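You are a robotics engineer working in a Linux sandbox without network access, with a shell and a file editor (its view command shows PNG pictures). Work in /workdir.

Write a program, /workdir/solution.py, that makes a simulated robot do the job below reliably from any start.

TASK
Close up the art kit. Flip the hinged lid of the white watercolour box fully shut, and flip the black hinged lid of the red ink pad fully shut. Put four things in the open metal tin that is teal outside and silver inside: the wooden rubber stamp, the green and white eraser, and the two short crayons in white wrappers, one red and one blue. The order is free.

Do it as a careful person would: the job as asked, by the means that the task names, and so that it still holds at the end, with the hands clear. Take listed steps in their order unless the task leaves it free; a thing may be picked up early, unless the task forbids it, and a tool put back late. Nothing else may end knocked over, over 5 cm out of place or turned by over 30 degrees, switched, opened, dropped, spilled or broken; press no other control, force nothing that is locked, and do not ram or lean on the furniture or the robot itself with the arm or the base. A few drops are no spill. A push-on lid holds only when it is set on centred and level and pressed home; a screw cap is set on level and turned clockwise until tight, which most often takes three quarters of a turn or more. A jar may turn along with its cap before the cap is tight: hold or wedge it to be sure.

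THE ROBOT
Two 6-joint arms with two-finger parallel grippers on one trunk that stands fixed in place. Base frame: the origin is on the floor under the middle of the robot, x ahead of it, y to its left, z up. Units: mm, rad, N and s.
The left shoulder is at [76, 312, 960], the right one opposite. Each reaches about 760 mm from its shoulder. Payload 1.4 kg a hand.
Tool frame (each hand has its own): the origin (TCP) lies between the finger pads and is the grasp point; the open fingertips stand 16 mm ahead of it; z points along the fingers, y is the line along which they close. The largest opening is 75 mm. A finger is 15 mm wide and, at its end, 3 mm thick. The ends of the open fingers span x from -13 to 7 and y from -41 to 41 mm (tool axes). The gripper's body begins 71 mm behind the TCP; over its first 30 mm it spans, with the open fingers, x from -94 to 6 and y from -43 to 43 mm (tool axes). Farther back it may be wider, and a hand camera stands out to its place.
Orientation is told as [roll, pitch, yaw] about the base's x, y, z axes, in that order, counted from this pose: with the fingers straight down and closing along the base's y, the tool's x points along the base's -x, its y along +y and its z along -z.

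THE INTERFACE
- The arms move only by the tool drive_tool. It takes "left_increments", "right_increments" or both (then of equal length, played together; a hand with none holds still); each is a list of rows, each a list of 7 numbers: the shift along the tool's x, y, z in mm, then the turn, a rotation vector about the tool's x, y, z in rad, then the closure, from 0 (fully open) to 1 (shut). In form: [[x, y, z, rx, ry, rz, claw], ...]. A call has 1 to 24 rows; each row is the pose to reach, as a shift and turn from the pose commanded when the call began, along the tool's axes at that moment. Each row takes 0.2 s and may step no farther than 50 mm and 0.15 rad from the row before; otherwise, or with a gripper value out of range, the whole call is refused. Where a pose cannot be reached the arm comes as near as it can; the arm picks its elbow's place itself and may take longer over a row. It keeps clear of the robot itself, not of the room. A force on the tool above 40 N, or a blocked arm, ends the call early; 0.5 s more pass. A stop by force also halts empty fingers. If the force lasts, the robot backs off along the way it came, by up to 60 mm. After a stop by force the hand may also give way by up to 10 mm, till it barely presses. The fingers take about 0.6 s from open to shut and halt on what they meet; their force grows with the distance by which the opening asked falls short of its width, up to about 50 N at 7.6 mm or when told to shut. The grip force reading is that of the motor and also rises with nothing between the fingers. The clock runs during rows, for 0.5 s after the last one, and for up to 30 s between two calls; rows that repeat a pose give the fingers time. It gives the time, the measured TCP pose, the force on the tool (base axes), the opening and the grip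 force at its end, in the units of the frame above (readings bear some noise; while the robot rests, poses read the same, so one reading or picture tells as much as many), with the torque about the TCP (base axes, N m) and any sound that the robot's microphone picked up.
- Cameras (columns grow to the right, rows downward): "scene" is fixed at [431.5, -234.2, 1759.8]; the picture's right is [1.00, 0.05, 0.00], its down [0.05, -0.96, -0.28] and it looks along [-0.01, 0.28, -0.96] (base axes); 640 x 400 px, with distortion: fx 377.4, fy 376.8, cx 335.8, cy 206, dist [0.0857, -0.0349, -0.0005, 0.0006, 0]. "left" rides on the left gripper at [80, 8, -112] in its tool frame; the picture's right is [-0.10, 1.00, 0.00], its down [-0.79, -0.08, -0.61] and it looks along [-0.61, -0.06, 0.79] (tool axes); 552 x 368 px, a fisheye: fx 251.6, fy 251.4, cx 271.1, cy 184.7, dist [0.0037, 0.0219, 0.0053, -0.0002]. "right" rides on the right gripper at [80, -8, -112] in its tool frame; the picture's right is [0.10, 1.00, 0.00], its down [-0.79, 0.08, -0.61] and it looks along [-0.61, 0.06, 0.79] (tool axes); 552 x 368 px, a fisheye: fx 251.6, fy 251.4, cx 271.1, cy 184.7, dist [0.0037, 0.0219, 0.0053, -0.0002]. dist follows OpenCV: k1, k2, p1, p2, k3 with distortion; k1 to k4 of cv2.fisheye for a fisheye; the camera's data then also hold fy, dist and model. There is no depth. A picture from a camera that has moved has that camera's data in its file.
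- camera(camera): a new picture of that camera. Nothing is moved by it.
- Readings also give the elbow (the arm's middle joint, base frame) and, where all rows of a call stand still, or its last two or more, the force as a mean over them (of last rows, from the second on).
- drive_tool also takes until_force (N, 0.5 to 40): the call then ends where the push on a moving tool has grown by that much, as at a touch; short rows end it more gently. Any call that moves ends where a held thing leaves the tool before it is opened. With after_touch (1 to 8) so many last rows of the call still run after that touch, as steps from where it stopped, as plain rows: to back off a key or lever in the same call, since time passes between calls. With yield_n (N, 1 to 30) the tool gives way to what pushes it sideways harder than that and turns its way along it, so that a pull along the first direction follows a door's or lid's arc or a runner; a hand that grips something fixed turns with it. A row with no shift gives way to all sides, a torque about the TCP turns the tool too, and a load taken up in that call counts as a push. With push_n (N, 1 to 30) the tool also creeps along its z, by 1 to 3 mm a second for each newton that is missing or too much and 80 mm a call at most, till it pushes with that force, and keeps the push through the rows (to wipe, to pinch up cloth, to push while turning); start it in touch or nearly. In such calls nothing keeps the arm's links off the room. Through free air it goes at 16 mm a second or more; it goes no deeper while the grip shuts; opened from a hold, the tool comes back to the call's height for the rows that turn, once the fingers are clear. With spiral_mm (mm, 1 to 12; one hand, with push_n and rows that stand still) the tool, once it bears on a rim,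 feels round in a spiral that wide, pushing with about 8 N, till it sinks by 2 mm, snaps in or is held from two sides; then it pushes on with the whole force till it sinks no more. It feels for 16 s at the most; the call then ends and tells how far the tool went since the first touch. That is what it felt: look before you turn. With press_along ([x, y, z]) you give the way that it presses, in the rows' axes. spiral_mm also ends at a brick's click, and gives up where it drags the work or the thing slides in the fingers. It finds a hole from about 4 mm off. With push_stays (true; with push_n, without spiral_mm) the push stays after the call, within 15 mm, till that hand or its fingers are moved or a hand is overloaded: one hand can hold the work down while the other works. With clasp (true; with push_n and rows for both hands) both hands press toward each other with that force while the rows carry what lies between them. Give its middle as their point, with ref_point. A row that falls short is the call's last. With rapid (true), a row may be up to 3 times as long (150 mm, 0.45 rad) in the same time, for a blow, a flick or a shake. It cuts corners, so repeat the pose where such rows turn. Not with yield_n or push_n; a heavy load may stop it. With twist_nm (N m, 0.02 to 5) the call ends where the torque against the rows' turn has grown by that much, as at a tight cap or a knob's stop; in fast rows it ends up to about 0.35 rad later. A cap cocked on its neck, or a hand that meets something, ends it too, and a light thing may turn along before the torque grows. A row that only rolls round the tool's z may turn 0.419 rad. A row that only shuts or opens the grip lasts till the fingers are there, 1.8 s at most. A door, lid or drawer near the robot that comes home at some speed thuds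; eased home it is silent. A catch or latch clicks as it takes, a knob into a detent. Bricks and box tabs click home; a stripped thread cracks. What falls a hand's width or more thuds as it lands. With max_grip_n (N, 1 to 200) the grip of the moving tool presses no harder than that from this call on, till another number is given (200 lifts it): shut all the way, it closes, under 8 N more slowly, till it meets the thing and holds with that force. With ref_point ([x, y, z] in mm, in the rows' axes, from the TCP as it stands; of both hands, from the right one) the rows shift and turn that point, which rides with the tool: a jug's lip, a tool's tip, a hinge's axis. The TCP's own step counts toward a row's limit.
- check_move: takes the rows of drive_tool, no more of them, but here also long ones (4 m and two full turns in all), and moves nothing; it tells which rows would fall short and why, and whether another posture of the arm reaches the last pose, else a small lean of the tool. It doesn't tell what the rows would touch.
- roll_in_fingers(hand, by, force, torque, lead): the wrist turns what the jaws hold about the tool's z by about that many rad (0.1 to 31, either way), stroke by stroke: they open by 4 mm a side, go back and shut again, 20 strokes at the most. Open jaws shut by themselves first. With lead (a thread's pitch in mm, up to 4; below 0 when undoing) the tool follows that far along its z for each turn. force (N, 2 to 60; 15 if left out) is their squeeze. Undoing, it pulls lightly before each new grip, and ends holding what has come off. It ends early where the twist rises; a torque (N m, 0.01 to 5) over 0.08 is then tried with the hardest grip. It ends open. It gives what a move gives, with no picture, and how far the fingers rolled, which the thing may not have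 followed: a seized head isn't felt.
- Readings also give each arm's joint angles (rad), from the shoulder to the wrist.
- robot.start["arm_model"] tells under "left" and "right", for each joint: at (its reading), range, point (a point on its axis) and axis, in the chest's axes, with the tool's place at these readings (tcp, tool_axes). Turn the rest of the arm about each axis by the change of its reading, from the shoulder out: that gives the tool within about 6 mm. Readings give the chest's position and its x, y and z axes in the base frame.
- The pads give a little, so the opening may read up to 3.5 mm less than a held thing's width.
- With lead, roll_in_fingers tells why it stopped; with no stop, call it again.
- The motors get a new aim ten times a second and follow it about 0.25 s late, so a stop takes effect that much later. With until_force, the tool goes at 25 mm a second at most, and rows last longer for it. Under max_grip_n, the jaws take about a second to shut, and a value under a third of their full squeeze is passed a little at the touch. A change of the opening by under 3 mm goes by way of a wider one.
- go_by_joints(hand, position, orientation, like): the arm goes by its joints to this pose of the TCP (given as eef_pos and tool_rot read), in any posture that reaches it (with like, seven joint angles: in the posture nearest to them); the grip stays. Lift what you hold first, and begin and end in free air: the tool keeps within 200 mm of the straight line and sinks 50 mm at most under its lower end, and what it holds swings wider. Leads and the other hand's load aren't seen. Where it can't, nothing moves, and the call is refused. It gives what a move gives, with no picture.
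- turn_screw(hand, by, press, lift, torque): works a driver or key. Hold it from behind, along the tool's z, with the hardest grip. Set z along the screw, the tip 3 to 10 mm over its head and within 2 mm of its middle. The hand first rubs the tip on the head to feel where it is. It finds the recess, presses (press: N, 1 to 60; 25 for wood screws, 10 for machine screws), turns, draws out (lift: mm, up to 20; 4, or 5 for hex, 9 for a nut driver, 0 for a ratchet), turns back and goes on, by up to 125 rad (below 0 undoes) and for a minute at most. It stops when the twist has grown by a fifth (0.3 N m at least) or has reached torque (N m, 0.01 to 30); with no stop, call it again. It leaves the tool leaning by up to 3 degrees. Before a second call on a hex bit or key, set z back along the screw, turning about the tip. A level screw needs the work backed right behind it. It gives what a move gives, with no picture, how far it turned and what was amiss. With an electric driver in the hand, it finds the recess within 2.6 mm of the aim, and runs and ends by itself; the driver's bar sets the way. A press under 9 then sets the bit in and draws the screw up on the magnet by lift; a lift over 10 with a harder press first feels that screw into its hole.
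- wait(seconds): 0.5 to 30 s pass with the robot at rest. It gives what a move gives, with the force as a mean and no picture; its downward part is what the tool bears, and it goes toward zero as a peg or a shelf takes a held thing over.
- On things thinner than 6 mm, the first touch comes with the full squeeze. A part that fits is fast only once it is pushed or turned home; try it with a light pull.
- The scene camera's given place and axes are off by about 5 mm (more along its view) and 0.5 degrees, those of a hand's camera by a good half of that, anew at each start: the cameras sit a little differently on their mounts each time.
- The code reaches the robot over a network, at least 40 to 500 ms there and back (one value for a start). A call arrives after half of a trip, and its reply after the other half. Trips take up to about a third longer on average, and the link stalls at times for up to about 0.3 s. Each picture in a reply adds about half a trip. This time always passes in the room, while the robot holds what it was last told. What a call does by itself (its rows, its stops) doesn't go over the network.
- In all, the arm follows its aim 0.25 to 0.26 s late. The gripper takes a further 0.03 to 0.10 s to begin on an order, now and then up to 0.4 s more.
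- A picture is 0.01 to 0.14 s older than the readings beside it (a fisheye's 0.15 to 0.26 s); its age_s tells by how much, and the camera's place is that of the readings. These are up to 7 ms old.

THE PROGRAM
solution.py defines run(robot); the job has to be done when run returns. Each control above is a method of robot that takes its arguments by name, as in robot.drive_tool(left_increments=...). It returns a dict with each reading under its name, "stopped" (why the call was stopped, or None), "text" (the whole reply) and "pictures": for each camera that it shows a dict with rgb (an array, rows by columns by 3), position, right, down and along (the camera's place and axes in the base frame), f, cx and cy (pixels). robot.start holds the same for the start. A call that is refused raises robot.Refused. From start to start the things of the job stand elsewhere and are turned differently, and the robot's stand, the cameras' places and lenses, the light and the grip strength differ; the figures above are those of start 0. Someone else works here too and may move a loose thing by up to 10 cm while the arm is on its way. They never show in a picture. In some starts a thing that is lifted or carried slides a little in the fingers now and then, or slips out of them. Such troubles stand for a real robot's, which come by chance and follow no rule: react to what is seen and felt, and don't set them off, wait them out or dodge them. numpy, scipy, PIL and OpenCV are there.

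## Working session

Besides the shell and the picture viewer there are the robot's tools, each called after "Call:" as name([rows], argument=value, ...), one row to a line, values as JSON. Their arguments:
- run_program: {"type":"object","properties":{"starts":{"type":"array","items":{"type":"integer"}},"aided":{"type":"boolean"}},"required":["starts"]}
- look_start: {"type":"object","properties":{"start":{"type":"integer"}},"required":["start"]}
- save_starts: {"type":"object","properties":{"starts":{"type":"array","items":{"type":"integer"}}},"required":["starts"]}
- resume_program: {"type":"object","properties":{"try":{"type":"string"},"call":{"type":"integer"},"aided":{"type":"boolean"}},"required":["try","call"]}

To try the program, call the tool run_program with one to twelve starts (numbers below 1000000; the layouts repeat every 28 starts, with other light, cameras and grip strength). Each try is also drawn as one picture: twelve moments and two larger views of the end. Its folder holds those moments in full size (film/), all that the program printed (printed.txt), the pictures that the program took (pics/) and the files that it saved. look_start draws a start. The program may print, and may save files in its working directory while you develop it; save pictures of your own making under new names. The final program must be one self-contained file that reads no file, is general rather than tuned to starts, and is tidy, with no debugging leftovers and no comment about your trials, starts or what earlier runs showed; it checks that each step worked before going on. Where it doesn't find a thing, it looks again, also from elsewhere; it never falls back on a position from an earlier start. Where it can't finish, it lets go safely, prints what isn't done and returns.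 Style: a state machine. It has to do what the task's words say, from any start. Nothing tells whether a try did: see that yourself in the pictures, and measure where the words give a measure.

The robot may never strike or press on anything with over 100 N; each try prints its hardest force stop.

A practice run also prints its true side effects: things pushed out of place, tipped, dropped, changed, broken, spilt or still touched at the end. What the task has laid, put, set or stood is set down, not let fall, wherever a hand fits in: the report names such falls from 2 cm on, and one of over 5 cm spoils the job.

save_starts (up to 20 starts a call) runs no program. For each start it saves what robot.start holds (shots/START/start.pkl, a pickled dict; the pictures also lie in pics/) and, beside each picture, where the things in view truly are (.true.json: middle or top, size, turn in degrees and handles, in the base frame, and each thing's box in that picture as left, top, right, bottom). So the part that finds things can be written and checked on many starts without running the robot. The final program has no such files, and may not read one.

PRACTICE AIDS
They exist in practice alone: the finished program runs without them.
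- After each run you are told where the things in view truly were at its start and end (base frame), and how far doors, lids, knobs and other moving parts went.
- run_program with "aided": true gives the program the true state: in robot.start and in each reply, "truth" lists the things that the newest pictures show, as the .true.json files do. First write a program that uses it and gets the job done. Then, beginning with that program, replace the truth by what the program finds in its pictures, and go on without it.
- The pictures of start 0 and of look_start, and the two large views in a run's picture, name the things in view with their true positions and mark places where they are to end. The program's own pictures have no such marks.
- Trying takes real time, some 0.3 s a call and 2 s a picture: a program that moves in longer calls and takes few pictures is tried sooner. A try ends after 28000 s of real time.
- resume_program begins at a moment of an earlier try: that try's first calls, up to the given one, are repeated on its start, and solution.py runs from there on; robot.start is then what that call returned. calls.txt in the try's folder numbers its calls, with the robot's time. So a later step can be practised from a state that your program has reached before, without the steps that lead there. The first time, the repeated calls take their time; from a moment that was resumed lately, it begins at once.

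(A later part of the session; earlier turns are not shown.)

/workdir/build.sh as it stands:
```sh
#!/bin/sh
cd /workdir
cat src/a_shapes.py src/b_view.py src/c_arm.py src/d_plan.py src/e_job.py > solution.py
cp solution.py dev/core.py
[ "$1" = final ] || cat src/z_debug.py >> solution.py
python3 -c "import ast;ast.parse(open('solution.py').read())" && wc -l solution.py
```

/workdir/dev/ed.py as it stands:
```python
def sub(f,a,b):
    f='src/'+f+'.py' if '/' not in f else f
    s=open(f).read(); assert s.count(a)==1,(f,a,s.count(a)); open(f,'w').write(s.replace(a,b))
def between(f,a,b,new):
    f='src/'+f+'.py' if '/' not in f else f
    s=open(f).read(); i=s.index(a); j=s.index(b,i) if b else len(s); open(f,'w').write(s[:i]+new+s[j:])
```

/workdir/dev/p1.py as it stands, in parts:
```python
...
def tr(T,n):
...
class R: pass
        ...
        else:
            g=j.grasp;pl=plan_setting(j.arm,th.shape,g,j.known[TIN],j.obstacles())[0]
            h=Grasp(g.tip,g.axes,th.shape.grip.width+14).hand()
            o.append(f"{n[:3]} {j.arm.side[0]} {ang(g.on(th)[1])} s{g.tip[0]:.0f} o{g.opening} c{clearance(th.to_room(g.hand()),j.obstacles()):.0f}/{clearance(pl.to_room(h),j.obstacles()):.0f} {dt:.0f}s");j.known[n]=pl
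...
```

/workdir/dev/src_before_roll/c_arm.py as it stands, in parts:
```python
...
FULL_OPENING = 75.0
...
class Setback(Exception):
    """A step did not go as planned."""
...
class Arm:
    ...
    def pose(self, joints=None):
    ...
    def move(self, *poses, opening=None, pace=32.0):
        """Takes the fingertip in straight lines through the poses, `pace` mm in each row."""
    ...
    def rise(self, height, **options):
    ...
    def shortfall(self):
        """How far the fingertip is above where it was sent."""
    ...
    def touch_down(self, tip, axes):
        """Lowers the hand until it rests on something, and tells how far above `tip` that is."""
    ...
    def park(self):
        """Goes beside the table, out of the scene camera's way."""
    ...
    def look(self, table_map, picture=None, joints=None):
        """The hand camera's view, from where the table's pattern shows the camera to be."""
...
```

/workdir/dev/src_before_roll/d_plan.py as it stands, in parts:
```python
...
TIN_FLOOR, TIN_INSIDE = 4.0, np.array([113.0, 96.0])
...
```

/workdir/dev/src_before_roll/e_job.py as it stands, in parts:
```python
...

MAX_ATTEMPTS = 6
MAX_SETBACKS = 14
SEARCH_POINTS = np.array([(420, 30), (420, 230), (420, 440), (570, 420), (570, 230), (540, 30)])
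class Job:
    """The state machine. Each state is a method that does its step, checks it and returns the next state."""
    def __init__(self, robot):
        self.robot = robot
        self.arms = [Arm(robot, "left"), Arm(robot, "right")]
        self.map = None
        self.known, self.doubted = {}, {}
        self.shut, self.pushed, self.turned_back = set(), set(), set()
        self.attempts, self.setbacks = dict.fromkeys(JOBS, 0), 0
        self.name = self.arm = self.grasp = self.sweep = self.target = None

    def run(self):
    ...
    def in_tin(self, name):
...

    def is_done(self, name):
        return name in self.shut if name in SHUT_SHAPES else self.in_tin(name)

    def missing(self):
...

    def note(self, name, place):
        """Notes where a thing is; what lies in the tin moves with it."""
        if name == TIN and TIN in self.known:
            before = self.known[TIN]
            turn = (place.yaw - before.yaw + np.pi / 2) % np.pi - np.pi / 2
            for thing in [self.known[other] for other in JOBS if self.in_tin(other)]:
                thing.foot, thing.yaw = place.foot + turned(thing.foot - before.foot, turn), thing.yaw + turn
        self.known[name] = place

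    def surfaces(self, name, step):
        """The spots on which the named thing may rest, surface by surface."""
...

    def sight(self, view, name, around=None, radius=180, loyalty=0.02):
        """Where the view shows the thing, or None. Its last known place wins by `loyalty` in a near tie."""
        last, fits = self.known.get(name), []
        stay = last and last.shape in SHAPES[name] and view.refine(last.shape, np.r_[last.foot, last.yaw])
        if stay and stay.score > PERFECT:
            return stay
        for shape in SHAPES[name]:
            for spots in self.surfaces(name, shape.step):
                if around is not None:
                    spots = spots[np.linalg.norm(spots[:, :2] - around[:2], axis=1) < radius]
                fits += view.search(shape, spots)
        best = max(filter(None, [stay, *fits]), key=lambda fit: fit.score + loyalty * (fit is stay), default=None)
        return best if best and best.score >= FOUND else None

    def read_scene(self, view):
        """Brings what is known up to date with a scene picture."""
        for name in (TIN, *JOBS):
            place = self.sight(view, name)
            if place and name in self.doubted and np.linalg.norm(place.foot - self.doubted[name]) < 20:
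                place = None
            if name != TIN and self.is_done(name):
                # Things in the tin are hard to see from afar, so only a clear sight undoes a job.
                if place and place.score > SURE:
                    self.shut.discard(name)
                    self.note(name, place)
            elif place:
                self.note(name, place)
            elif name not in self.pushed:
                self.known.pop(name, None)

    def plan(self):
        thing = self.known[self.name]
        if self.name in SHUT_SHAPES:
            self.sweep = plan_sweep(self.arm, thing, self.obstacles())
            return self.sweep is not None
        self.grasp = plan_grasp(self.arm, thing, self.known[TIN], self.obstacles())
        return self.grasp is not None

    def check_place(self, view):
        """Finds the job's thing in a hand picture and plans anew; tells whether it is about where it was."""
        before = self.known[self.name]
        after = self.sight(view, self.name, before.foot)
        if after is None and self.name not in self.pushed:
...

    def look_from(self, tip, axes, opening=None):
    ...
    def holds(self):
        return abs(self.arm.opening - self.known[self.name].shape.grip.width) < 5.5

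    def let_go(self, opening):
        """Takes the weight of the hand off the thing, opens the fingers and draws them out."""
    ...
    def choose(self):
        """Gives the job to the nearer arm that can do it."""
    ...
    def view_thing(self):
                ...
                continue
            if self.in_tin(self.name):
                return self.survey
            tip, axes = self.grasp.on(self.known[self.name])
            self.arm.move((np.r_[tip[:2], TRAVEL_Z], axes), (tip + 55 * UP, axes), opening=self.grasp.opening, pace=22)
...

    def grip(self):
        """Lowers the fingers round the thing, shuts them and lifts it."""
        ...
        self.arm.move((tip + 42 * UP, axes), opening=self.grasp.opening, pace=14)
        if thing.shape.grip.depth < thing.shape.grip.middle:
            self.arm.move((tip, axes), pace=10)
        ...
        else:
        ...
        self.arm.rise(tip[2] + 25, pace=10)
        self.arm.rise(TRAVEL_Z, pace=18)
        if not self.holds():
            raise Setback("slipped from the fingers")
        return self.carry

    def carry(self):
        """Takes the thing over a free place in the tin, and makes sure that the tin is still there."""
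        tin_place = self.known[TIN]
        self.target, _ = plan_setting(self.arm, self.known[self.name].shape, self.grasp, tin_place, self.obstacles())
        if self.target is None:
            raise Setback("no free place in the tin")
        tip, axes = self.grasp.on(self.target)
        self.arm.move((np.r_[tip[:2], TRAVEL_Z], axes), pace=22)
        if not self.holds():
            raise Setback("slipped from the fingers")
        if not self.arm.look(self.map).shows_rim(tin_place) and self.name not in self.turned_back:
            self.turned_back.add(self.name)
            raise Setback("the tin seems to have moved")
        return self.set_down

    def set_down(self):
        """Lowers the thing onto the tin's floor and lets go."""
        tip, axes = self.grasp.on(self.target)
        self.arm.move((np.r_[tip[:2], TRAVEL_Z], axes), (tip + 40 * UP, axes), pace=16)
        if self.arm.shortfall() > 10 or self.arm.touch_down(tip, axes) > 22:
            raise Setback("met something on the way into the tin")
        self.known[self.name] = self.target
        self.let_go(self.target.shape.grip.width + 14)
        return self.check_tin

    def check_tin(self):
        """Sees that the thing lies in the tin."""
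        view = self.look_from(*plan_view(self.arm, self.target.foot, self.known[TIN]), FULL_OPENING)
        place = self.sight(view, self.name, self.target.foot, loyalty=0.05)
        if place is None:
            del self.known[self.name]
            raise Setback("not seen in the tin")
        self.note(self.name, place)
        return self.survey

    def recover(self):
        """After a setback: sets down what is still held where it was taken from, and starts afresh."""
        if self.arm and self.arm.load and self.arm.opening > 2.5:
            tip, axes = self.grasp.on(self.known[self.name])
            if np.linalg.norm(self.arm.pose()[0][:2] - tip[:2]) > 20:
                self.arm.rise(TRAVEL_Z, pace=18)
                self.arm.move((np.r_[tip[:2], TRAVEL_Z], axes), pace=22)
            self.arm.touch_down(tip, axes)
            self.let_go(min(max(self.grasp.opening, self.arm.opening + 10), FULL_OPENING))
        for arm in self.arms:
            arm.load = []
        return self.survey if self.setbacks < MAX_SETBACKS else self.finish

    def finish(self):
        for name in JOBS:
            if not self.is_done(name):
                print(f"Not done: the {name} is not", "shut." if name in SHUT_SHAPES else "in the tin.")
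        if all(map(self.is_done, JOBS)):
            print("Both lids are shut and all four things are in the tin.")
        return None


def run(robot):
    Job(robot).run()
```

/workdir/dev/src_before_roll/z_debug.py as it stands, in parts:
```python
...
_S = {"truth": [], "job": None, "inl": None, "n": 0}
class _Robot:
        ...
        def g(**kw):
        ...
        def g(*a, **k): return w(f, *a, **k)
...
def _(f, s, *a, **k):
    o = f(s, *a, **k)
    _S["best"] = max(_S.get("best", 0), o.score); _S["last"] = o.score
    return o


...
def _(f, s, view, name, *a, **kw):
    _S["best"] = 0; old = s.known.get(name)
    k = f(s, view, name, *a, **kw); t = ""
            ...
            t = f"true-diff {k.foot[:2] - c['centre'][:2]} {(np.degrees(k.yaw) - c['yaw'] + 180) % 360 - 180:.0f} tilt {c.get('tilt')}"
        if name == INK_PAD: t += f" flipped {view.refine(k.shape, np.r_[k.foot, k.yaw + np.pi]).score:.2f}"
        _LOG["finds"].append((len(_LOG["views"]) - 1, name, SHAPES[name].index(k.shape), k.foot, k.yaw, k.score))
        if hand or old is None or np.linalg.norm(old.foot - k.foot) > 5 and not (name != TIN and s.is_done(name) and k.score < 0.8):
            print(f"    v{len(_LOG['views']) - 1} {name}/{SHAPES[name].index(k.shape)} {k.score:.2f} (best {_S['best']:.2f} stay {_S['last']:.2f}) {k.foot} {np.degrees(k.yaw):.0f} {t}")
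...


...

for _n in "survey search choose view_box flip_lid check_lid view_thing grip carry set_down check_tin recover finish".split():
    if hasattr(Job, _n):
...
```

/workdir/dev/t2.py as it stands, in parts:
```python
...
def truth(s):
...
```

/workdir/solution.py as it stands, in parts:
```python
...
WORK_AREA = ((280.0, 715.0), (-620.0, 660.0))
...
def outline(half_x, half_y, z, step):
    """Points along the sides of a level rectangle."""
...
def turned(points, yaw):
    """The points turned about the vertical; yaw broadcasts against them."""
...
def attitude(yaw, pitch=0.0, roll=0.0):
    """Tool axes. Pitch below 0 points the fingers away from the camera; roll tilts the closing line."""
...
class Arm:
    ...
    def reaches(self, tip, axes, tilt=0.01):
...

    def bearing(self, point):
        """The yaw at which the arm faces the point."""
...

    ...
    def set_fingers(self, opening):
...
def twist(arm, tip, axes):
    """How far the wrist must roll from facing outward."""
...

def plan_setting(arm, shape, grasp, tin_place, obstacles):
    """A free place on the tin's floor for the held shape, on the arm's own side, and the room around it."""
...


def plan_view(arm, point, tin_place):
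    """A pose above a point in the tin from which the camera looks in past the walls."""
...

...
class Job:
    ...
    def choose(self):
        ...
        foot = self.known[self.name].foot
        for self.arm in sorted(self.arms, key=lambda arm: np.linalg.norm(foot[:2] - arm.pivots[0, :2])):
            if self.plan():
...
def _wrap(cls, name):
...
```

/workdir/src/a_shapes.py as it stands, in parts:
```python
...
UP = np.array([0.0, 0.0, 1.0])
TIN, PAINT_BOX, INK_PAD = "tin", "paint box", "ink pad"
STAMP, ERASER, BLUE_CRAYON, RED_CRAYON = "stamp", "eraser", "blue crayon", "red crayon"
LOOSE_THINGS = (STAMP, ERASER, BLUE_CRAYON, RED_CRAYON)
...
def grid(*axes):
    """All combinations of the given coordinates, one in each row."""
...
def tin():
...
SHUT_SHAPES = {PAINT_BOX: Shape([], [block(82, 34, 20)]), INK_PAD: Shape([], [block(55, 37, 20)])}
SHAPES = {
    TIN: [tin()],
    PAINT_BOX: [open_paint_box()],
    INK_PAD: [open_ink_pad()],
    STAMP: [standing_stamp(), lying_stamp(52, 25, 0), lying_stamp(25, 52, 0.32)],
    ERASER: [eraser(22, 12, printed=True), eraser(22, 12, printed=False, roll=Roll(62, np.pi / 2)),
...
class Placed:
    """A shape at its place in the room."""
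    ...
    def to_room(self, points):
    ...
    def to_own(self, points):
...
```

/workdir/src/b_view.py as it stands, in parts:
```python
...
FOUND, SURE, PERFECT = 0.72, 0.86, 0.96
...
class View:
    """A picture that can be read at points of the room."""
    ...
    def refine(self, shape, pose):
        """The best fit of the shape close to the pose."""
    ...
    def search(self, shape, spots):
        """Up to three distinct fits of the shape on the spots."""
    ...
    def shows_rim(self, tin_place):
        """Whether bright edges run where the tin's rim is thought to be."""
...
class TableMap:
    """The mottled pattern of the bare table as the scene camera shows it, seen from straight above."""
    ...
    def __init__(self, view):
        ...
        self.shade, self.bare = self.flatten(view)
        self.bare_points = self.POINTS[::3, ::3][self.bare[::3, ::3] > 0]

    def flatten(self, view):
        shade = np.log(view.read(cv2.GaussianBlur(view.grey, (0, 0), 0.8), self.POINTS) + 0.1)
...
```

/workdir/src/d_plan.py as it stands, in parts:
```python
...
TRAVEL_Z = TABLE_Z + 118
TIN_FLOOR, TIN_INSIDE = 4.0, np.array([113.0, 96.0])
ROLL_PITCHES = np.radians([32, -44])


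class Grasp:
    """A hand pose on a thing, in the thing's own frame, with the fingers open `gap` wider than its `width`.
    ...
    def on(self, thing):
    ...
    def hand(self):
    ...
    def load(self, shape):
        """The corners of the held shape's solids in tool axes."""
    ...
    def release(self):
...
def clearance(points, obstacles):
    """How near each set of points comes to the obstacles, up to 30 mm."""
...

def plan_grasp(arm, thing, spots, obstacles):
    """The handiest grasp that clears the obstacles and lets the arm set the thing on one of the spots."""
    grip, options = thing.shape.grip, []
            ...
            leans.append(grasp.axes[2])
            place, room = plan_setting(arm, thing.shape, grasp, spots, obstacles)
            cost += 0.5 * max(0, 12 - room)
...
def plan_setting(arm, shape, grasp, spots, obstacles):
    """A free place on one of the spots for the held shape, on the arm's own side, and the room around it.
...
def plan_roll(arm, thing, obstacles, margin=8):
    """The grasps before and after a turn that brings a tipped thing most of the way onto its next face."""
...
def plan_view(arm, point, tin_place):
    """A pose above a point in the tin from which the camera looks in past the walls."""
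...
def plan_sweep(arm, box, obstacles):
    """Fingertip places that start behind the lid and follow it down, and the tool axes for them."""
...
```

```bash
cd /workdir && cat > /tmp/e2.py <<'E'
import sys; sys.path.insert(0,'dev')
from ed import *
sub('b_view','''        self.bare_points = self.POINTS[::3, ::3][self.bare[::3, ::3] > 0]
''','''        self.bare_points = self.POINTS[::3, ::3][self.bare[::3, ::3] > 0]
        self.open_spots = self.POINTS[::12, ::12][cv2.blur(self.bare, (55, 55))[::12, ::12] > 0.85]
''')
sub('e_job','''MAX_ATTEMPTS = 6
MAX_SETBACKS = 14''','''MAX_ATTEMPTS, MAX_RIGHTING_ATTEMPTS = 14, 11
MAX_SETBACKS = 25''')
sub('e_job','self.name = self.arm = self.grasp = self.sweep = self.target = None','self.name = self.arm = self.grasp = self.rolled = self.sweep = self.target = None')
sub('e_job','''    def is_done(self, name):
        return name in self.shut if name in SHUT_SHAPES else self.in_tin(name)
''','''    def needs_righting(self, name):
        return bool(self.known[name].shape.roll) and self.attempts[name] <= MAX_RIGHTING_ATTEMPTS

    def is_done(self, name):
        return name in self.shut if name in SHUT_SHAPES else self.in_tin(name) and not self.needs_righting(name)
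''')
sub('e_job','''    def note(self, name, place):''','''    def destinations(self):
        """Where the job's thing may be set down: in the tin, or on open table if it has to be rolled first."""
        if self.needs_righting(self.name):
            return self.map.open_spots[np.abs(self.map.open_spots[:, 0] - self.known[TIN].foot[0]) < 90]
        return self.known[TIN].to_room(grid(np.linspace(-75, 75, 11), np.linspace(-60, 60, 9), TIN_FLOOR))

    def note(self, name, place):''')
between('e_job','    def sight(','    def read_scene','''    def sight(self, view, name, around=None, radius=180, loyalty=0.02):
        """Where the view shows the thing, or None. Its last known place and way of resting win a near tie."""
        last, fits = self.known.get(name), []
        stay = last and last.shape in SHAPES[name] and view.refine(last.shape, np.r_[last.foot, last.yaw])
        if stay and stay.score > PERFECT:
            return stay
        for shape in SHAPES[name]:
            for spots in self.surfaces(name, shape.step):
                if around is not None:
                    spots = spots[np.linalg.norm(spots[:, :2] - around[:2], axis=1) < radius]
                fits += view.search(shape, spots)
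        usual = stay.shape if stay else SHAPES[name][0]
        best = max(filter(None, [stay, *fits]), default=None,
                   key=lambda fit: fit.score + loyalty * (fit is stay) + 0.04 * (fit.shape is usual))
        return best if best and best.score >= FOUND else None

''')
between('e_job','    def plan(self):','    def check_place','''    def plan(self):
        thing, obstacles = self.known[self.name], self.obstacles()
        if self.name in SHUT_SHAPES:
            self.sweep = plan_sweep(self.arm, thing, obstacles)
            return self.sweep is not None
        roll = self.needs_righting(self.name) and plan_roll(self.arm, thing, obstacles)
        self.grasp, self.rolled = roll or (plan_grasp(self.arm, thing, self.destinations(), obstacles), None)
        return self.grasp is not None

''')
sub('e_job','abs(self.arm.opening - self.known[self.name].shape.grip.width) < 5.5','abs(self.arm.opening - self.grasp.width) < 5.5')
sub('e_job','''            if self.in_tin(self.name):
                return self.survey
            tip, axes''','''            if self.is_done(self.name):
                return self.survey
            tip, axes''')
sub('e_job','if thing.shape.grip.depth < thing.shape.grip.middle:','if self.grasp.hand()[:, 2].min() > 3:')
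sub('e_job','''        self.arm.rise(TRAVEL_Z, pace=18)
        if not self.holds():
            raise Setback("slipped from the fingers")
        return self.carry
''','''        self.arm.rise(tip[2] + 45 if self.rolled else TRAVEL_Z, pace=18)
        if not self.holds():
            raise Setback("slipped from the fingers")
        return self.roll if self.rolled else self.carry

    def roll(self):
        """Turns a tipped thing over and sets it down where it lay; the next survey sees how it has settled."""
        tip, axes = self.rolled.on(self.known[self.name])
        self.arm.move((tip + 40 * UP, axes), pace=14)
        self.arm.touch_down(tip, axes)
        self.let_go(self.rolled.opening)
        del self.known[self.name]
        return self.survey
''')
between('e_job','    def carry(self):','    def set_down','''    def carry(self):
        """Takes the thing over a free place, and makes sure that the tin is still where it was."""
        shape = self.known[self.name].shape
        self.target, _ = plan_setting(self.arm, shape, self.grasp, self.destinations(), self.obstacles())
        if self.target is None:
            raise Setback("no free place for it")
        tip, axes = self.grasp.on(self.target)
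        self.arm.move((np.r_[tip[:2], TRAVEL_Z], axes), pace=22)
        if not self.holds():
            raise Setback("slipped from the fingers")
        if not self.arm.look(self.map).shows_rim(self.known[TIN]) and self.name not in self.turned_back:
            self.turned_back.add(self.name)
            raise Setback("the tin seems to have moved")
        return self.set_down

''')
between('e_job','    def set_down','def run(robot)','''    def set_down(self):
        """Lowers the thing until it rests, and lets go."""
        tip, axes = self.grasp.on(self.target)
        self.arm.move((np.r_[tip[:2], TRAVEL_Z], axes), (tip + 40 * UP, axes), pace=16)
        if self.arm.shortfall() > 10 or self.arm.touch_down(tip, axes) > 22:
            raise Setback("met something on the way down")
        self.known[self.name] = self.target
        self.let_go(self.grasp.release().opening)
        return self.check_tin if self.in_tin(self.name) else self.survey

    def check_tin(self):
        """Sees that the thing lies in the tin."""
        view = self.look_from(*plan_view(self.arm, self.target.foot, self.known[TIN]), FULL_OPENING)
        place = self.sight(view, self.name, self.target.foot, loyalty=0.05)
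        if place is None:
            del self.known[self.name]
            raise Setback("not seen in the tin")
        self.note(self.name, place)
        return self.survey

    def recover(self):
        """After a setback: sets down what is still held where it was taken from, and starts afresh."""
        if self.arm and self.arm.load and self.arm.opening > 2.5:
            tip, axes = self.grasp.on(self.known[self.name])
            for _ in range(3):
                with suppress(Setback):
                    if np.linalg.norm(self.arm.pose()[0][:2] - tip[:2]) > 20:
                        self.arm.rise(TRAVEL_Z, pace=18)
                        self.arm.move((np.r_[tip[:2], TRAVEL_Z], axes), pace=22)
                    self.arm.touch_down(tip, axes)
                    break
            self.let_go(min(max(self.grasp.opening, self.arm.opening + 10), FULL_OPENING))
        for arm in self.arms:
            arm.load = []
        return self.survey if self.setbacks < MAX_SETBACKS else self.finish

    def finish(self):
        """Takes the hands clear and tells how the job stands."""
        for arm in self.arms:
            with suppress(Setback, self.robot.Refused):
                arm.park()
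        faults = [f"the {name} is not shut" for name in SHUT_SHAPES if name not in self.shut]
        for name in LOOSE_THINGS:
            if not self.in_tin(name):
                faults.append(f"the {name} is not in the tin")
            elif self.known[name].shape.roll:
                faults.append(f"the {name} lies tipped over")
        print("Not done: " + "; ".join(faults) if faults else "Both lids are shut and all four things are in the tin.")
        return None


''')
sub('z_debug','grip carry set_down','grip roll carry set_down')
sub('z_debug','''    _S["best"] = max(_S.get("best", 0), o.score); _S["last"] = o.score''','''    _S["best"] = max(_S.get("best", 0), o.score); _S["last"] = o.score
    _S.setdefault("by", {})[id(o.shape)] = max(_S.get("by", {}).get(id(o.shape), 0), o.score)''')
sub('z_debug','''    _S["best"] = 0; old''','''    _S["best"] = 0; _S["by"] = {}; old''')
sub('z_debug','''        if name == INK_PAD:''','''        if len(SHAPES[name]) > 1: t += " by " + "/".join(f"{_S['by'].get(id(x), 0):.2f}" for x in SHAPES[name])
        if name == INK_PAD:''')
sub('z_debug','''old is None or np.linalg''','''old is None or old.shape is not k.shape or np.linalg''')
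sub('dev/p1.py',"plan_setting(j.arm,th.shape,g,j.known[TIN],j.obstacles())[0]","plan_setting(j.arm,th.shape,g,j.destinations(),j.obstacles())[0]")
sub('dev/p1.py',"h=Grasp(g.tip,g.axes,th.shape.grip.width+14).hand()","h=g.release().hand()")
E
python3 /tmp/e2.py && ./build.sh && export OMP_NUM_THREADS=1 OPENBLAS_NUM_THREADS=1 && (python3 dev/p1.py $(seq 0 13) > /tmp/pa.txt 2>&1 & python3 dev/p1.py $(seq 14 27) > /tmp/pb.txt 2>&1; wait; cat /tmp/pa.txt /tmp/pb.txt | sed 's/\. / /g; s/  */ /g' | cut -c1-260)
```

```text
1374 solution.py
0 sta l [-10 0 -10.] s-2 o53 c20/22 1s | pai l [-20 0 -0.] c30/17 1s | blu l [-20 0 -74.] s0 o36 c13/18 1s | ink r [-20 0 -0.] c30/17 1s | era r [-30 -0 82.] s1 o50 c30/16 0s | red r [-20 0 51.] s0 o36 c30/16 1s
1 sta l [-10 0 -1.] s-3 o53 c30/21 0s | pai l [-20 0 -0.] c30/17 0s | blu l [-10 0 -68.] s-0 o36 c30/19 1s | ink r [-20 0 -0.] c30/17 0s | era r [-10 0 95.] s-1 o50 c30/16 0s | red r [-10 0 70.] s0 o36 c30/16 1s
2 sta l [-10 0 -17.] s-2 o53 c23/16 1s | pai l [-20 0 -0.] c30/17 1s | blu l [-10 0 -43.] s0 o36 c30/26 0s | ink r [-20 0 -0.] c30/17 1s | era r [-10 0 -38.] s-1 o50 c26/14 0s | red r [-10 0 105.] s0 o36 c26/16 1s
3 sta l [-10 0 -3.] s-3 o53 c30/21 1s | pai l [-20 0 -0.] c30/17 1s | blu l [-10 0 37.] s0 o36 c30/19 1s | ink r [-20 0 -0.] c30/17 1s | era r [-10 0 17.] s9 o38 c8/21 0s | red r [-20 0 -55.] s-0 o36 c30/15 1s
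4 sta l [-10 0 -4.] s-0 o53 c30/22 1s | pai l [-20 0 -0.] c30/17 1s | blu l [-10 0 13.] s0 o36 c30/19 1s | ink r [-20 0 -0.] c30/17 1s | era r [-10 0 28.] s-1 o50 c30/18 0s | red r [-10 0 100.] s-0 o36 c30/15 1s
5 sta l [-20 0 1.] s1 o53 c21/22 1s | pai l [-30 0 -0.] c30/13 1s | blu l [-20 0 88.] s-0 o36 c30/13 1s | ink r [-30 0 -0.] c30/16 1s | era r [-20 15 -56.] s-0 o50 c30/13 2s | red r [-10 0 47.] s-0 o36 c30/8 2s
6 sta l [-10 0 1.] s0 o53 c30/20 1s | pai l [-20 0 -0.] c30/17 1s | blu l [-10 0 12.] s0 o36 c30/17 0s | ink r [-20 0 -0.] c30/17 1s | era r [-10 0 -24.] s1 o50 c23/17 0s | red r [-10 0 82.] s-0 o36 c30/16 1s
7 sta l [-10 0 -21.] s0 o53 c28/21 1s | pai l [-20 0 -0.] c30/17 0s | blu l [-30 0 -80.] s-1 o24 c12/16 2s | ink r [-20 0 -0.] c30/17 1s | era r [-10 8 -4.] s-1 o50 c13/15 0s | red r [-10 0 -80.] s-0 o36 c30/16 1s
8 sta l [-10 0 -11.] s2 o53 c26/16 1s | pai l [-30 0 -0.] c30/13 1s | blu l [-10 0 40.] s-0 o36 c25/17 1s | ink r [-30 0 -0.] c30/16 1s | era r [-30 0 11.] s1 o50 c26/19 1s | red r [-30 0 -28.] s1 o36 c30/10 2s
9 sta l [-10 0 4.] s2 o53 c30/17 0s | pai l [-30 0 -0.] c30/13 1s | blu l [-20 0 106.] s0 o36 c30/20 1s | ink r [-30 0 -0.] c30/16 1s | era r [-30 0 -0.] s-1 o50 c30/18 2s | red r [-30 0 -67.] s-1 o36 c30/15 2s
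10 sta l [-10 0 21.] s3 o53 c19/21 1s | pai l [-20 0 -0.] c30/17 1s | blu l [-10 0 -78.] s-0 o36 c30/19 1s | ink r [-20 0 -0.] c30/17 1s | era r [-20 0 -46.] s0 o50 c26/24 1s | red r [-20 15 5.] s-0 o36 c12/20 2s
11 sta l [-10 0 -21.] s-3 o53 c30/22 1s | pai l [-20 0 -0.] c30/17 0s | blu l [-20 -0 58.] s-0 o36 c30/18 1s | ink r [-20 0 -0.] c30/17 1s | era r [-10 0 -53.] s-1 o50 c30/19 0s | red r [2 0 2.] s1 o36 c30/15 1s
12 sta l [-10 0 -53.] s2 o53 c19/22 1s | pai l [-20 0 -0.] c30/17 0s | blu l [-20 0 76.] s-0 o36 c30/16 1s | ink r [-20 0 -0.] c30/17 0s | era r [-20 0 74.] s-0 o50 c15/16 0s | red r [-10 0 -81.] s0 o36 c30/16 1s
13 sta l [-10 0 7.] s3 o53 c12/21 1s | pai l [-20 0 -0.] c30/17 0s | blu l [-10 0 39.] s-0 o36 c30/18 0s | ink r [-20 0 -0.] c30/17 1s | era r [-10 0 -36.] s1 o50 c17/20 0s | red r [-10 0 -15.] s0 o36 c21/16 0s
14 sta l [-10 0 9.] s3 o53 c30/20 1s | pai l [-20 0 -0.] c30/17 0s | blu l [-10 0 53.] s0 o36 c30/19 0s | ink r [-20 0 -0.] c30/17 0s | era r [ 15 0 -16.] s-3 o50 c15/16 0s | red r [-10 0 36.] s-0 o36 c29/20 0s
15 sta l [-10 0 2.] s2 o53 c30/22 1s | pai l [-30 0 -0.] c30/13 1s | blu l [-20 0 91.] s0 o36 c30/15 1s | ink r [-30 0 -0.] c30/16 1s | era r [-20 0 14.] s0 o50 c30/13 1s | red r [-30 -15 97.] s-21 o24 c12/16 1s
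16 sta l [-10 0 3.] s-0 o53 c30/21 1s | pai l [-20 0 -0.] c30/17 1s | blu l [-10 0 71.] s-0 o36 c30/20 1s | ink r [-20 0 -0.] c30/17 1s | era r [-10 0 74.] s-1 o50 c20/21 0s | red r [-30 0 83.] s-11 o36 c15/16 0s
17 sta l [-10 0 -13.] s-3 o53 c30/22 1s | pai l [-20 0 -0.] c30/17 1s | blu l [-10 0 -61.] s-0 o36 c30/18 1s | ink r [-20 0 -0.] c30/17 1s | era r [-20 0 57.] s0 o50 c30/18 1s | red r [-10 -15 99.] s0 o36 c14/13 1s
18 sta l [-10 0 -16.] s3 o53 c25/20 1s | pai l [-20 0 -0.] c30/17 1s | blu l [-10 0 -42.] s0 o36 c25/19 0s | ink r [-20 0 -0.] c30/17 1s | era r [-20 0 -36.] s0 o50 c30/20 1s | red r [-30 -0 -51.] s1 o36 c30/11 2s
19 sta l [-10 0 -19.] s3 o53 c30/21 1s | pai l [-20 0 -0.] c30/17 1s | blu l [-10 0 78.] s-0 o36 c17/19 1s | ink r [-20 0 -0.] c30/17 0s | era r [-20 0 34.] s0 o50 c30/20 0s | red r [-10 0 49.] s0 o36 c30/15 1s
20 sta l [-10 0 -3.] s2 o53 c30/21 1s | pai l [-30 0 -0.] c30/13 0s | blu l [-20 0 -3.] s-0 o36 c30/16 1s | ink r [-30 0 -0.] c30/16 1s | era r [-20 0 27.] s0 o50 c13/21 0s | red r [-20 0 17.] s-0 o36 c30/15 1s
21 sta l [-10 0 -18.] s-2 o53 c30/20 0s | pai l [-20 0 -0.] c30/17 1s | blu l [-10 0 93.] s-0 o36 c30/16 1s | ink r [-20 0 -0.] c30/17 0s | era r [-10 8 -2.] s1 o38 c15/20 0s | red r [-10 0 78.] s-0 o36 c30/26 1s
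22 sta l [-10 0 0.] s-3 o53 c25/22 1s | pai l [-20 0 -0.] c30/17 1s | blu l [-10 0 -1.] s0 o36 c30/18 1s | ink r [-20 0 -0.] c30/17 1s | era r [-20 0 85.] s-0 o50 c20/18 1s | red r [-20 0 84.] s0 o36 c30/16 1s
23 sta l [-10 0 -15.] s0 o53 c30/19 1s | pai l [-20 0 -0.] c30/17 1s | blu l [-10 0 2.] s0 o36 c30/23 1s | ink r [-20 0 -0.] c30/17 1s | era r [-20 0 -34.] s-0 o50 c18/17 1s | red r [-20 0 5.] s0 o36 c19/17 1s
24 sta l [-10 0 5.] s-3 o53 c30/21 1s | pai l [-20 0 -0.] c30/17 0s | blu l [-20 0 16.] s-0 o36 c30/18 1s | ink r [-20 0 -0.] c30/17 1s | era r [-20 0 -53.] s-0 o50 c18/25 1s | red r [-20 0 97.] s-0 o36 c30/15 1s
25 sta l [-10 -0 -19.] s3 o53 c28/22 1s | pai l [-20 0 -0.] c30/17 1s | blu l [-10 0 21.] s-0 o36 c30/18 0s | ink r [-20 0 -0.] c30/17 1s | era r [-20 0 20.] s0 o50 c30/21 1s | red r [-30 0 -68.] s-1 o36 c30/14 2s
26 sta l [-10 0 -6.] s2 o53 c19/22 1s | pai l [-20 0 -0.] c30/17 1s | blu l [-20 0 -57.] s-0 o36 c22/17 2s | ink r [-20 0 -0.] c30/17 1s | era r [-10 0 3.] s-1 o50 c30/19 0s | red r [-10 15 18.] s0 o36 c14/16 1s
27 sta l [-10 0 -22.] s-0 o53 c30/21 1s | pai l [-20 0 -0.] c30/17 1s | blu l [-10 0 -35.] s0 o36 c30/20 1s | ink r [-20 0 -0.] c30/17 1s | era r [-30 8 32.] s1 o50 c16/17 0s | red r [-10 0 -42.] s0 o36 c30/18 0s
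```

```bash
cd /workdir && export OMP_NUM_THREADS=1 OPENBLAS_NUM_THREADS=1 && cat > dev/p2.py <<'E'
from p1 import *
rng=np.random.default_rng(int(sys.argv[1]))
for s in map(int,sys.argv[1:]):
    r=R();r.start=pickle.load(open(f'shots/{s}/start.pkl','rb'));j=Job(r);T=truth(s);o=[]
    j.map=TableMap(View(r.start['pictures']['scene']))
    for n in SHAPES:
        t=tr(T,n)
        if t: j.known[n]=Placed(SHAPES[n][0],np.r_[t['centre'][:2],750.],np.radians(t['yaw']))
    for n,k in((STAMP,1),(STAMP,2),(ERASER,1),(ERASER,2)):
        if n not in j.known: continue
        if n==ERASER:
            for b in SHUT_SHAPES: j.known[b]=Placed(SHUT_SHAPES[b],j.known[b].foot,j.known[b].yaw)
        j.name=n;orig=j.known[n];sh=SHAPES[n][k]
        for where in 'tT':
            while True:
                f=orig.foot+np.r_[rng.normal(0,40,2),0] if where=='t' else j.known[TIN].to_room(np.r_[rng.uniform(-80,80,2),4])
                p=Placed(sh,f,rng.uniform(0,6.28));j.known[n]=p
                C=p.to_room(np.vstack([grid(*zip(a,b)) for a,b in sh.solids]))
                ins=np.all(np.abs(j.known[TIN].to_own(C)[:,:2])<TIN_INSIDE,axis=1)
                if clearance(C,j.obstacles())>1 and (ins.all() if where=='T' else not ins.any()): break
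            t0=time.time()
            try: j.choose();res='roll' if j.rolled else 'relay'
            except Setback: res='FAIL'
            x=f'{time.time()-t0:.0f}s'
            if res=='relay':
                pl=plan_setting(j.arm,sh,j.grasp,j.destinations(),j.obstacles())[0];x+=f' {pl.foot[0]:.0f},{pl.foot[1]:.0f}'
            o.append(f'{n[0]}{k}{where} {res} {x}')
        j.known[n]=orig
    print(s,len(j.destinations()),' | '.join(o),flush=True)
E
(python3 dev/p2.py $(seq 0 2 26) > /tmp/pa.txt 2>&1 & python3 dev/p2.py $(seq 1 2 27) > /tmp/pb.txt 2>&1; wait; cat /tmp/pa.txt /tmp/pb.txt | cut -c1-260)
```

```text
0 99 s1t relay 0s 428,432 | s1T relay 0s 428,432 | s2t roll 0s | s2T relay 0s 428,432 | e1t FAIL 13s | e1T relay 1s 428,432 | e2t FAIL 26s | e2T relay 1s 428,528
2 99 s1t relay 1s 428,432 | s1T relay 1s 428,432 | s2t relay 0s 428,432 | s2T relay 1s 428,432 | e1t relay 1s 428,-336 | e1T relay 1s 428,504 | e2t FAIL 0s | e2T relay 1s 428,432
4 99 s1t relay 1s 404,360 | s1T FAIL 0s | s2t relay 0s 404,336 | s2T FAIL 0s | e1t roll 0s | e1T relay 1s 404,-432 | e2t relay 8s 404,-432 | e2T relay 1s 404,-432
6 99 s1t FAIL 16s | s1T relay 3s 380,-408 | s2t roll 0s | s2T relay 15s 380,-408 | e1t relay 0s 380,-408 | e1T relay 0s 500,480 | e2t relay 0s 404,-312 | e2T relay 0s 524,480
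8 99 s1t relay 1s 476,432 | s1T relay 1s 476,432 | s2t relay 1s 476,288 | s2T relay 1s 476,-384 | e1t relay 1s 476,-408 | e1T FAIL 5s | e2t relay 1s 476,-456 | e2T relay 5s 476,-456
10 99 s1t FAIL 0s | s1T relay 23s 428,-336 | s2t relay 0s 452,408 | s2T relay 1s 452,432 | e1t relay 0s 428,-312 | e1T relay 18s 428,-312 | e2t relay 0s 428,-312 | e2T relay 16s 428,-336
12 99 s1t relay 1s 452,480 | s1T relay 1s 452,-456 | s2t FAIL 0s | s2T relay 1s 452,-480 | e1t relay 1s 476,-528 | e1T relay 1s 452,-456 | e2t relay 1s 452,-456 | e2T relay 1s 476,-528
14 99 s1t relay 36s 428,-360 | s1T relay 15s 428,-360 | s2t relay 1s 452,384 | s2T FAIL 0s | e1t relay 1s 428,-456 | e1T relay 1s 428,-360 | e2t relay 1s 428,-360 | e2T relay 26s 428,-456
16 99 s1t relay 13s 404,-600 | s1T relay 9s 404,-600 | s2t roll 0s | s2T relay 1s 404,-600 | e1t relay 0s 404,-600 | e1T relay 8s 404,-600 | e2t relay 1s 404,-600 | e2T relay 11s 404,-600
18 99 s1t relay 0s 428,408 | s1T relay 0s 428,408 | s2t relay 0s 428,408 | s2T relay 0s 428,408 | e1t relay 0s 428,-312 | e1T relay 14s 428,-264 | e2t relay 0s 428,-312 | e2T relay 13s 428,-264
20 99 s1t relay 1s 476,264 | s1T relay 1s 476,-408 | s2t relay 1s 476,288 | s2T relay 1s 476,288 | e1t relay 2s 476,-408 | e1T relay 1s 476,-408 | e2t relay 1s 476,-408 | e2T relay 23s 476,-408
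22 99 s1t relay 0s 428,360 | s1T relay 0s 428,360 | s2t relay 0s 428,360 | s2T relay 0s 428,360 | e1t relay 0s 476,-480 | e1T relay 9s 428,432 | e2t relay 0s 476,-480 | e2T relay 0s 476,-480
24 99 s1t roll 0s | s1T relay 1s 428,-336 | s2t relay 1s 428,264 | s2T relay 1s 428,-336 | e1t relay 1s 428,-336 | e1T relay 0s 428,-336 | e2t relay 1s 428,-456 | e2T relay 13s 428,-336
26 99 s1t relay 1s 428,288 | s1T relay 1s 428,-504 | s2t relay 0s 428,336 | s2T relay 0s 428,336 | e1t relay 0s 428,-504 | e1T relay 0s 452,-408 | e2t relay 0s 428,-480 | e2T relay 1s 428,-480
1 99 s1t roll 0s | s1T relay 1s 428,480 | s2t relay 1s 428,336 | s2T relay 1s 428,-456 | e1t relay 0s 428,-480 | e1T relay 1s 428,-480 | e2t relay 1s 428,-504 | e2T relay 20s 428,-480
3 99 s1t relay 1s 428,288 | s1T relay 1s 428,288 | s2t relay 1s 428,264 | s2T relay 1s 452,-360 | e1t relay 1s 452,-360 | e1T relay 12s 452,-360 | e2t relay 1s 428,-504 | e2T relay 5s 452,-360
5 99 s1t FAIL 37s | s1T FAIL 0s | s2t relay 1s 500,360 | s2T relay 1s 500,-336 | e1t relay 1s 500,-480 | e1T relay 1s 500,-312 | e2t relay 3s 500,-480 | e2T FAIL 1s
7 99 s1t relay 1s 428,336 | s1T relay 1s 428,-504 | s2t relay 1s 428,336 | s2T relay 1s 452,-312 | e1t relay 1s 428,-528 | e1T relay 1s 428,-528 | e2t relay 1s 428,-528 | e2T relay 1s 428,-504
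9 99 s1t FAIL 23s | s1T relay 0s 476,-432 | s2t FAIL 23s | s2T relay 3s 476,-432 | e1t relay 0s 476,-432 | e1T FAIL 5s | e2t relay 0s 476,-504 | e2T relay 10s 476,-504
11 99 s1t relay 0s 428,360 | s1T relay 0s 428,-408 | s2t relay 0s 428,360 | s2T relay 0s 428,-408 | e1t relay 0s 428,-408 | e1T relay 0s 428,-408 | e2t relay 1s 428,-504 | e2T relay 0s 428,-504
13 99 s1t relay 1s 428,384 | s1T relay 1s 428,384 | s2t relay 0s 428,264 | s2T relay 0s 428,264 | e1t relay 1s 428,-360 | e1T relay 0s 428,-456 | e2t relay 0s 428,-360 | e2T relay 1s 428,-360
15 99 s1t relay 28s 500,-360 | s1T relay 9s 500,-360 | s2t relay 0s 500,336 | s2T relay 1s 500,336 | e1t relay 0s 500,-360 | e1T relay 7s 500,-480 | e2t roll 0s | e2T relay 0s 500,-360
17 99 s1t relay 1s 452,528 | s1T relay 1s 452,-384 | s2t roll 0s | s2T relay 1s 452,-336 | e1t relay 1s 452,-288 | e1T relay 0s 452,-288 | e2t relay 0s 452,-312 | e2T relay 1s 452,528
19 99 s1t relay 1s 428,408 | s1T relay 0s 428,408 | s2t relay 0s 428,408 | s2T relay 1s 428,-480 | e1t FAIL 31s | e1T relay 0s 428,-480 | e2t FAIL 24s | e2T relay 1s 428,-480
21 99 s1t relay 1s 500,456 | s1T relay 1s 428,-528 | s2t relay 1s 476,408 | s2T relay 0s 428,-312 | e1t relay 1s 428,-528 | e1T relay 1s 428,-528 | e2t relay 1s 428,-528 | e2T relay 1s 428,-528
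23 99 s1t relay 0s 428,336 | s1T relay 1s 428,336 | s2t relay 0s 428,336 | s2T relay 0s 428,336 | e1t relay 1s 428,-336 | e1T relay 16s 428,-336 | e2t relay 0s 428,-336 | e2T relay 18s 428,-336
25 99 s1t relay 23s 452,-384 | s1T relay 16s 452,-384 | s2t relay 1s 452,336 | s2T relay 1s 452,336 | e1t relay 1s 452,-480 | e1T relay 1s 452,-360 | e2t relay 1s 452,-480 | e2T FAIL 3s
27 99 s1t relay 1s 428,288 | s1T FAIL 0s | s2t relay 1s 428,264 | s2T relay 1s 428,264 | e1t relay 1s 428,-408 | e1T relay 1s 452,-288 | e2t relay 1s 428,-408 | e2T relay 1s 428,-408
```

```bash
cd /workdir && cat > /tmp/e3.py <<'E'
import sys; sys.path.insert(0,'dev')
from ed import *
sub('d_plan','''ROLL_PITCHES = np.radians([32, -44])
''','''ROLL_PITCHES = np.radians([32, -44])
YAWS = np.radians(np.arange(0, 360, 22.5))
''')
sub('d_plan','''def plan_grasp(arm, thing, spots, obstacles):
    """The handiest grasp that clears the obstacles and lets the arm set the thing on one of the spots."""''',
'''def plan_grasp(arm, thing, destinations, obstacles):
    """The handiest grasp that clears the obstacles and lets the arm set the thing down at a destination."""''')
sub('d_plan','plan_setting(arm, thing.shape, grasp, spots, obstacles)','plan_setting(arm, thing.shape, grasp, destinations, obstacles)')
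between('d_plan','def plan_setting','def plan_view','''def plan_setting(arm, shape, grasp, destinations, obstacles):
    """A free place for the held shape, on the arm's own side, and the room around it.
    destinations: for each yaw of the shape, the spots on which it may be set."""
    low, high = np.array(shape.solids)[:, 0].min(0), np.array(shape.solids)[:, 1].max(0)
    hand = grasp.release().hand()
    load = outline(*(high - low)[:2] / 2, 2, 8) + (low + high) * [0.5, 0.5, 0]
    points = np.vstack([hand[hand[:, 2] < 85], load, grid([low[0], high[0]], [low[1], high[1]], 2)])
    options = []
    for yaw, spots in destinations.items():
        wrist = twist(arm, spots, turned(grasp.axes.T, yaw).T)
        if wrist.min() < 2.0:
            room = clearance(spots[:, None] + turned(points, yaw), obstacles)
            costs = 0.6 * np.maximum(0, 15 - room) + arm.radius(spots) / 60 + 0.5 * wrist
            options += [(costs[i], Placed(shape, spots[i], yaw), room[i]) for i in np.flatnonzero(room > 4)]
    too_far = {}
    for _, place, room in sorted(options, key=lambda option: option[0]):
        tip, axes = grasp.on(place)
        if arm.radius(tip) < too_far.get(place.yaw, np.inf):
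            if arm.reaches(tip, axes, 0.04) and arm.reaches(np.r_[tip[:2], TRAVEL_Z], axes, 0.3):
                return place, room
            too_far[place.yaw] = arm.radius(tip) - 8
    return None, 0.0


@lru_cache(maxsize=None)
def roll_grasps(shape):
    """The grasps before and after a turn that brings a tipped shape most of the way onto its next face."""
    middle = shape.grip.middle * UP
    first, last = (attitude(shape.roll.yaw, pitch) for pitch in ROLL_PITCHES)
    before = Grasp(middle + 5 * first[:, 2], first, shape.roll.width, 28)
    tip = middle + last @ first.T @ (before.tip - middle)
    lowest = (np.vstack(before.load(shape)) @ last.T + tip)[:, 2].min()
    return before, Grasp(tip - lowest * UP, last, shape.roll.width, 28)


def can_roll(arm, thing, obstacles, margin=8):
    """Whether the arm has the room and the reach to roll the thing where it lies."""
    grasps = roll_grasps(thing.shape)
    poses = [grasp.on(thing) for grasp in grasps]
    if twist(arm, *poses[0]) > 1.9 - margin / 100:
        return False
    swept = thing.to_room(np.vstack([grasp.hand() for grasp in grasps]))
    return (swept[:, 0].max() + margin < WORK_AREA[0][1] and clearance(swept, obstacles) > margin
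            and all(arm.reaches(tip + height * UP, axes, 0.04 - margin / 600)
                    for tip, axes in poses for height in (0, 50)))


def roll_destinations(arm, shape, spots, obstacles):
    """For each yaw, the nearest of the spots at which the arm can roll the shape."""
    spots = sorted(spots[arm.radius(spots) < 560], key=arm.radius)
    found = {yaw: next((spot for spot in spots if can_roll(arm, Placed(shape, spot, yaw), obstacles, 18)), None)
             for yaw in YAWS}
    return {yaw: spot[None] for yaw, spot in found.items() if spot is not None}


''')
sub('c_arm','''    def bearing(self, point):''','''    def radius(self, point):
        """How far out from the shoulder the point lies."""
        return np.linalg.norm((point - self.pivots[0])[..., :2], axis=-1)

    def bearing(self, point):''')
between('e_job','    def destinations','    def note(','''    def destinations(self):
        """Where the job's thing may be set down: in the tin, or on open table if it has to be rolled first."""
        tin_place = self.known[TIN]
        if self.needs_righting(self.name):
            spots = self.map.open_spots[np.abs(self.map.open_spots[:, 0] - tin_place.foot[0]) < TIN_INSIDE[1]]
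            return roll_destinations(self.arm, self.known[self.name].shape, spots, self.obstacles())
        floor = tin_place.to_room(grid(np.linspace(-75, 75, 11), np.linspace(-60, 60, 9), TIN_FLOOR))
        return dict.fromkeys(tin_place.yaw + YAWS, floor)

''')
sub('e_job','''        roll = self.needs_righting(self.name) and plan_roll(self.arm, thing, obstacles)
        self.grasp, self.rolled = roll or (plan_grasp(self.arm, thing, self.destinations(), obstacles), None)
''','''        if self.needs_righting(self.name) and can_roll(self.arm, thing, obstacles):
            self.grasp, self.rolled = roll_grasps(thing.shape)
        else:
            self.grasp, self.rolled = plan_grasp(self.arm, thing, self.destinations(), obstacles), None
''')
sub('e_job','key=lambda arm: np.linalg.norm(foot[:2] - arm.pivots[0, :2])','key=lambda arm: arm.radius(foot)')
E
python3 /tmp/e3.py && ./build.sh && cat > dev/fixture.py <<'E'
# fixture.py 'jobs' 'drops' : solution.py whose first carry of each named thing lets it fall (practice only)
import sys,subprocess
subprocess.run(['./build.sh'])
open('solution.py','a').write(f'''

JOBS={sys.argv[1]}
_DROPS={sys.argv[2]}
@_wrap(Job,"carry")
def _(f,s):
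    if _DROPS.get(s.name):
        x,y,z,yaw,pitch,roll=_DROPS[s.name].pop(0)
        tip,axes=s.arm.pose(s.arm.aim)
        if x=="tin": x,y=s.known[TIN].foot[:2]+[-20,y]
        elif x is None: x,y=s.known[s.name].foot[:2]
        ax=attitude(s.arm.bearing([x,y,0])+np.radians(yaw),np.radians(pitch),np.radians(roll))
        s.arm.move((np.array([x,y,TRAVEL_Z]),ax),(np.array([x,y,z]),ax),pace=22)
        s.arm.set_fingers(75)
        raise Setback("TEST DROP")
    return f(s)
''')
E
python3 dev/fixture.py '(STAMP,ERASER)' '{STAMP:[(None,0,850,0,-10,40)],ERASER:[(None,0,815,0,-10,55)]}'
```

```text
1393 solution.py
1393 solution.py
```

Call:
run_program(starts=[1], aided=true)

```text
start 1: the program ran to its end; ended at 883 s after 326 calls; force stops 0; side effects: stamp on the floor; stamp was dropped, not set down; picture: runs/013_start1/film.png
truly, at the start (base frame, mm): paint box lid middle [579.0, 220.0, 792.0], turned to 95.0 degrees (shut 0.0, open 180.0); ink pad lid middle [580.0, -308.0, 793.0], turned to 100.1 degrees (shut 0.0, open 180.0); rubber stamp middle [392.0, 260.0, 784.0], turned -31.0 degrees; tin top [469.0, -30.0, 754.0], turned 105.0 degrees; eraser middle [487.0, -252.0, 756.0], turned 95.0 degrees; crayon middle [498.0, 401.0, 754.0], turned -68.0 degrees; crayon middle [397.0, -371.0, 754.0], turned -110.0 degrees; pencil tin middle [469.0, -30.0, 778.0], turned 105.0 degrees; ink pad middle [580.0, -356.0, 756.0], turned 0.0 degrees; box of watercolours middle [536.0, 220.0, 756.0], turned -90.0 degrees; tangerine pencil middle [676.0, -346.0, 754.0], turned -88.0 degrees; mulberry pencil middle [666.0, -22.0, 754.0], turned -91.0 degrees; magenta pencil middle [702.0, -338.0, 754.0], turned -91.0 degrees; fuchsia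 pencil middle [686.0, -6.0, 754.0], turned -89.0 degrees
truly, at the end (base frame, mm): paint box lid middle [579.0, 220.0, 792.0], turned to 95.0 degrees (shut 0.0, open 180.0); ink pad lid middle [585.0, -330.0, 775.0], turned to 144.0 degrees (shut 0.0, open 180.0); tin top [469.0, -30.0, 754.0], turned 105.0 degrees; eraser middle [444.0, -97.0, 760.0], turned -164.0 degrees; crayon middle [498.0, 401.0, 754.0], turned -68.0 degrees; crayon middle [397.0, -371.0, 754.0], turned -110.0 degrees
truly, parts that move: paint box lid turns from 0 (shut) to 180 (open) degrees: 95 at the start, 95 to 95 on the way, 95 at the end; ink pad lid turns from 0 (shut) to 180 (open) degrees: 100.1 at the start, 100.1 to 144 on the way, 144 at the end; swatch book cover turns from 0 (shut) to 185 (open) degrees: -0 at the start, -0 to -0 on the way, -0 at the end
```

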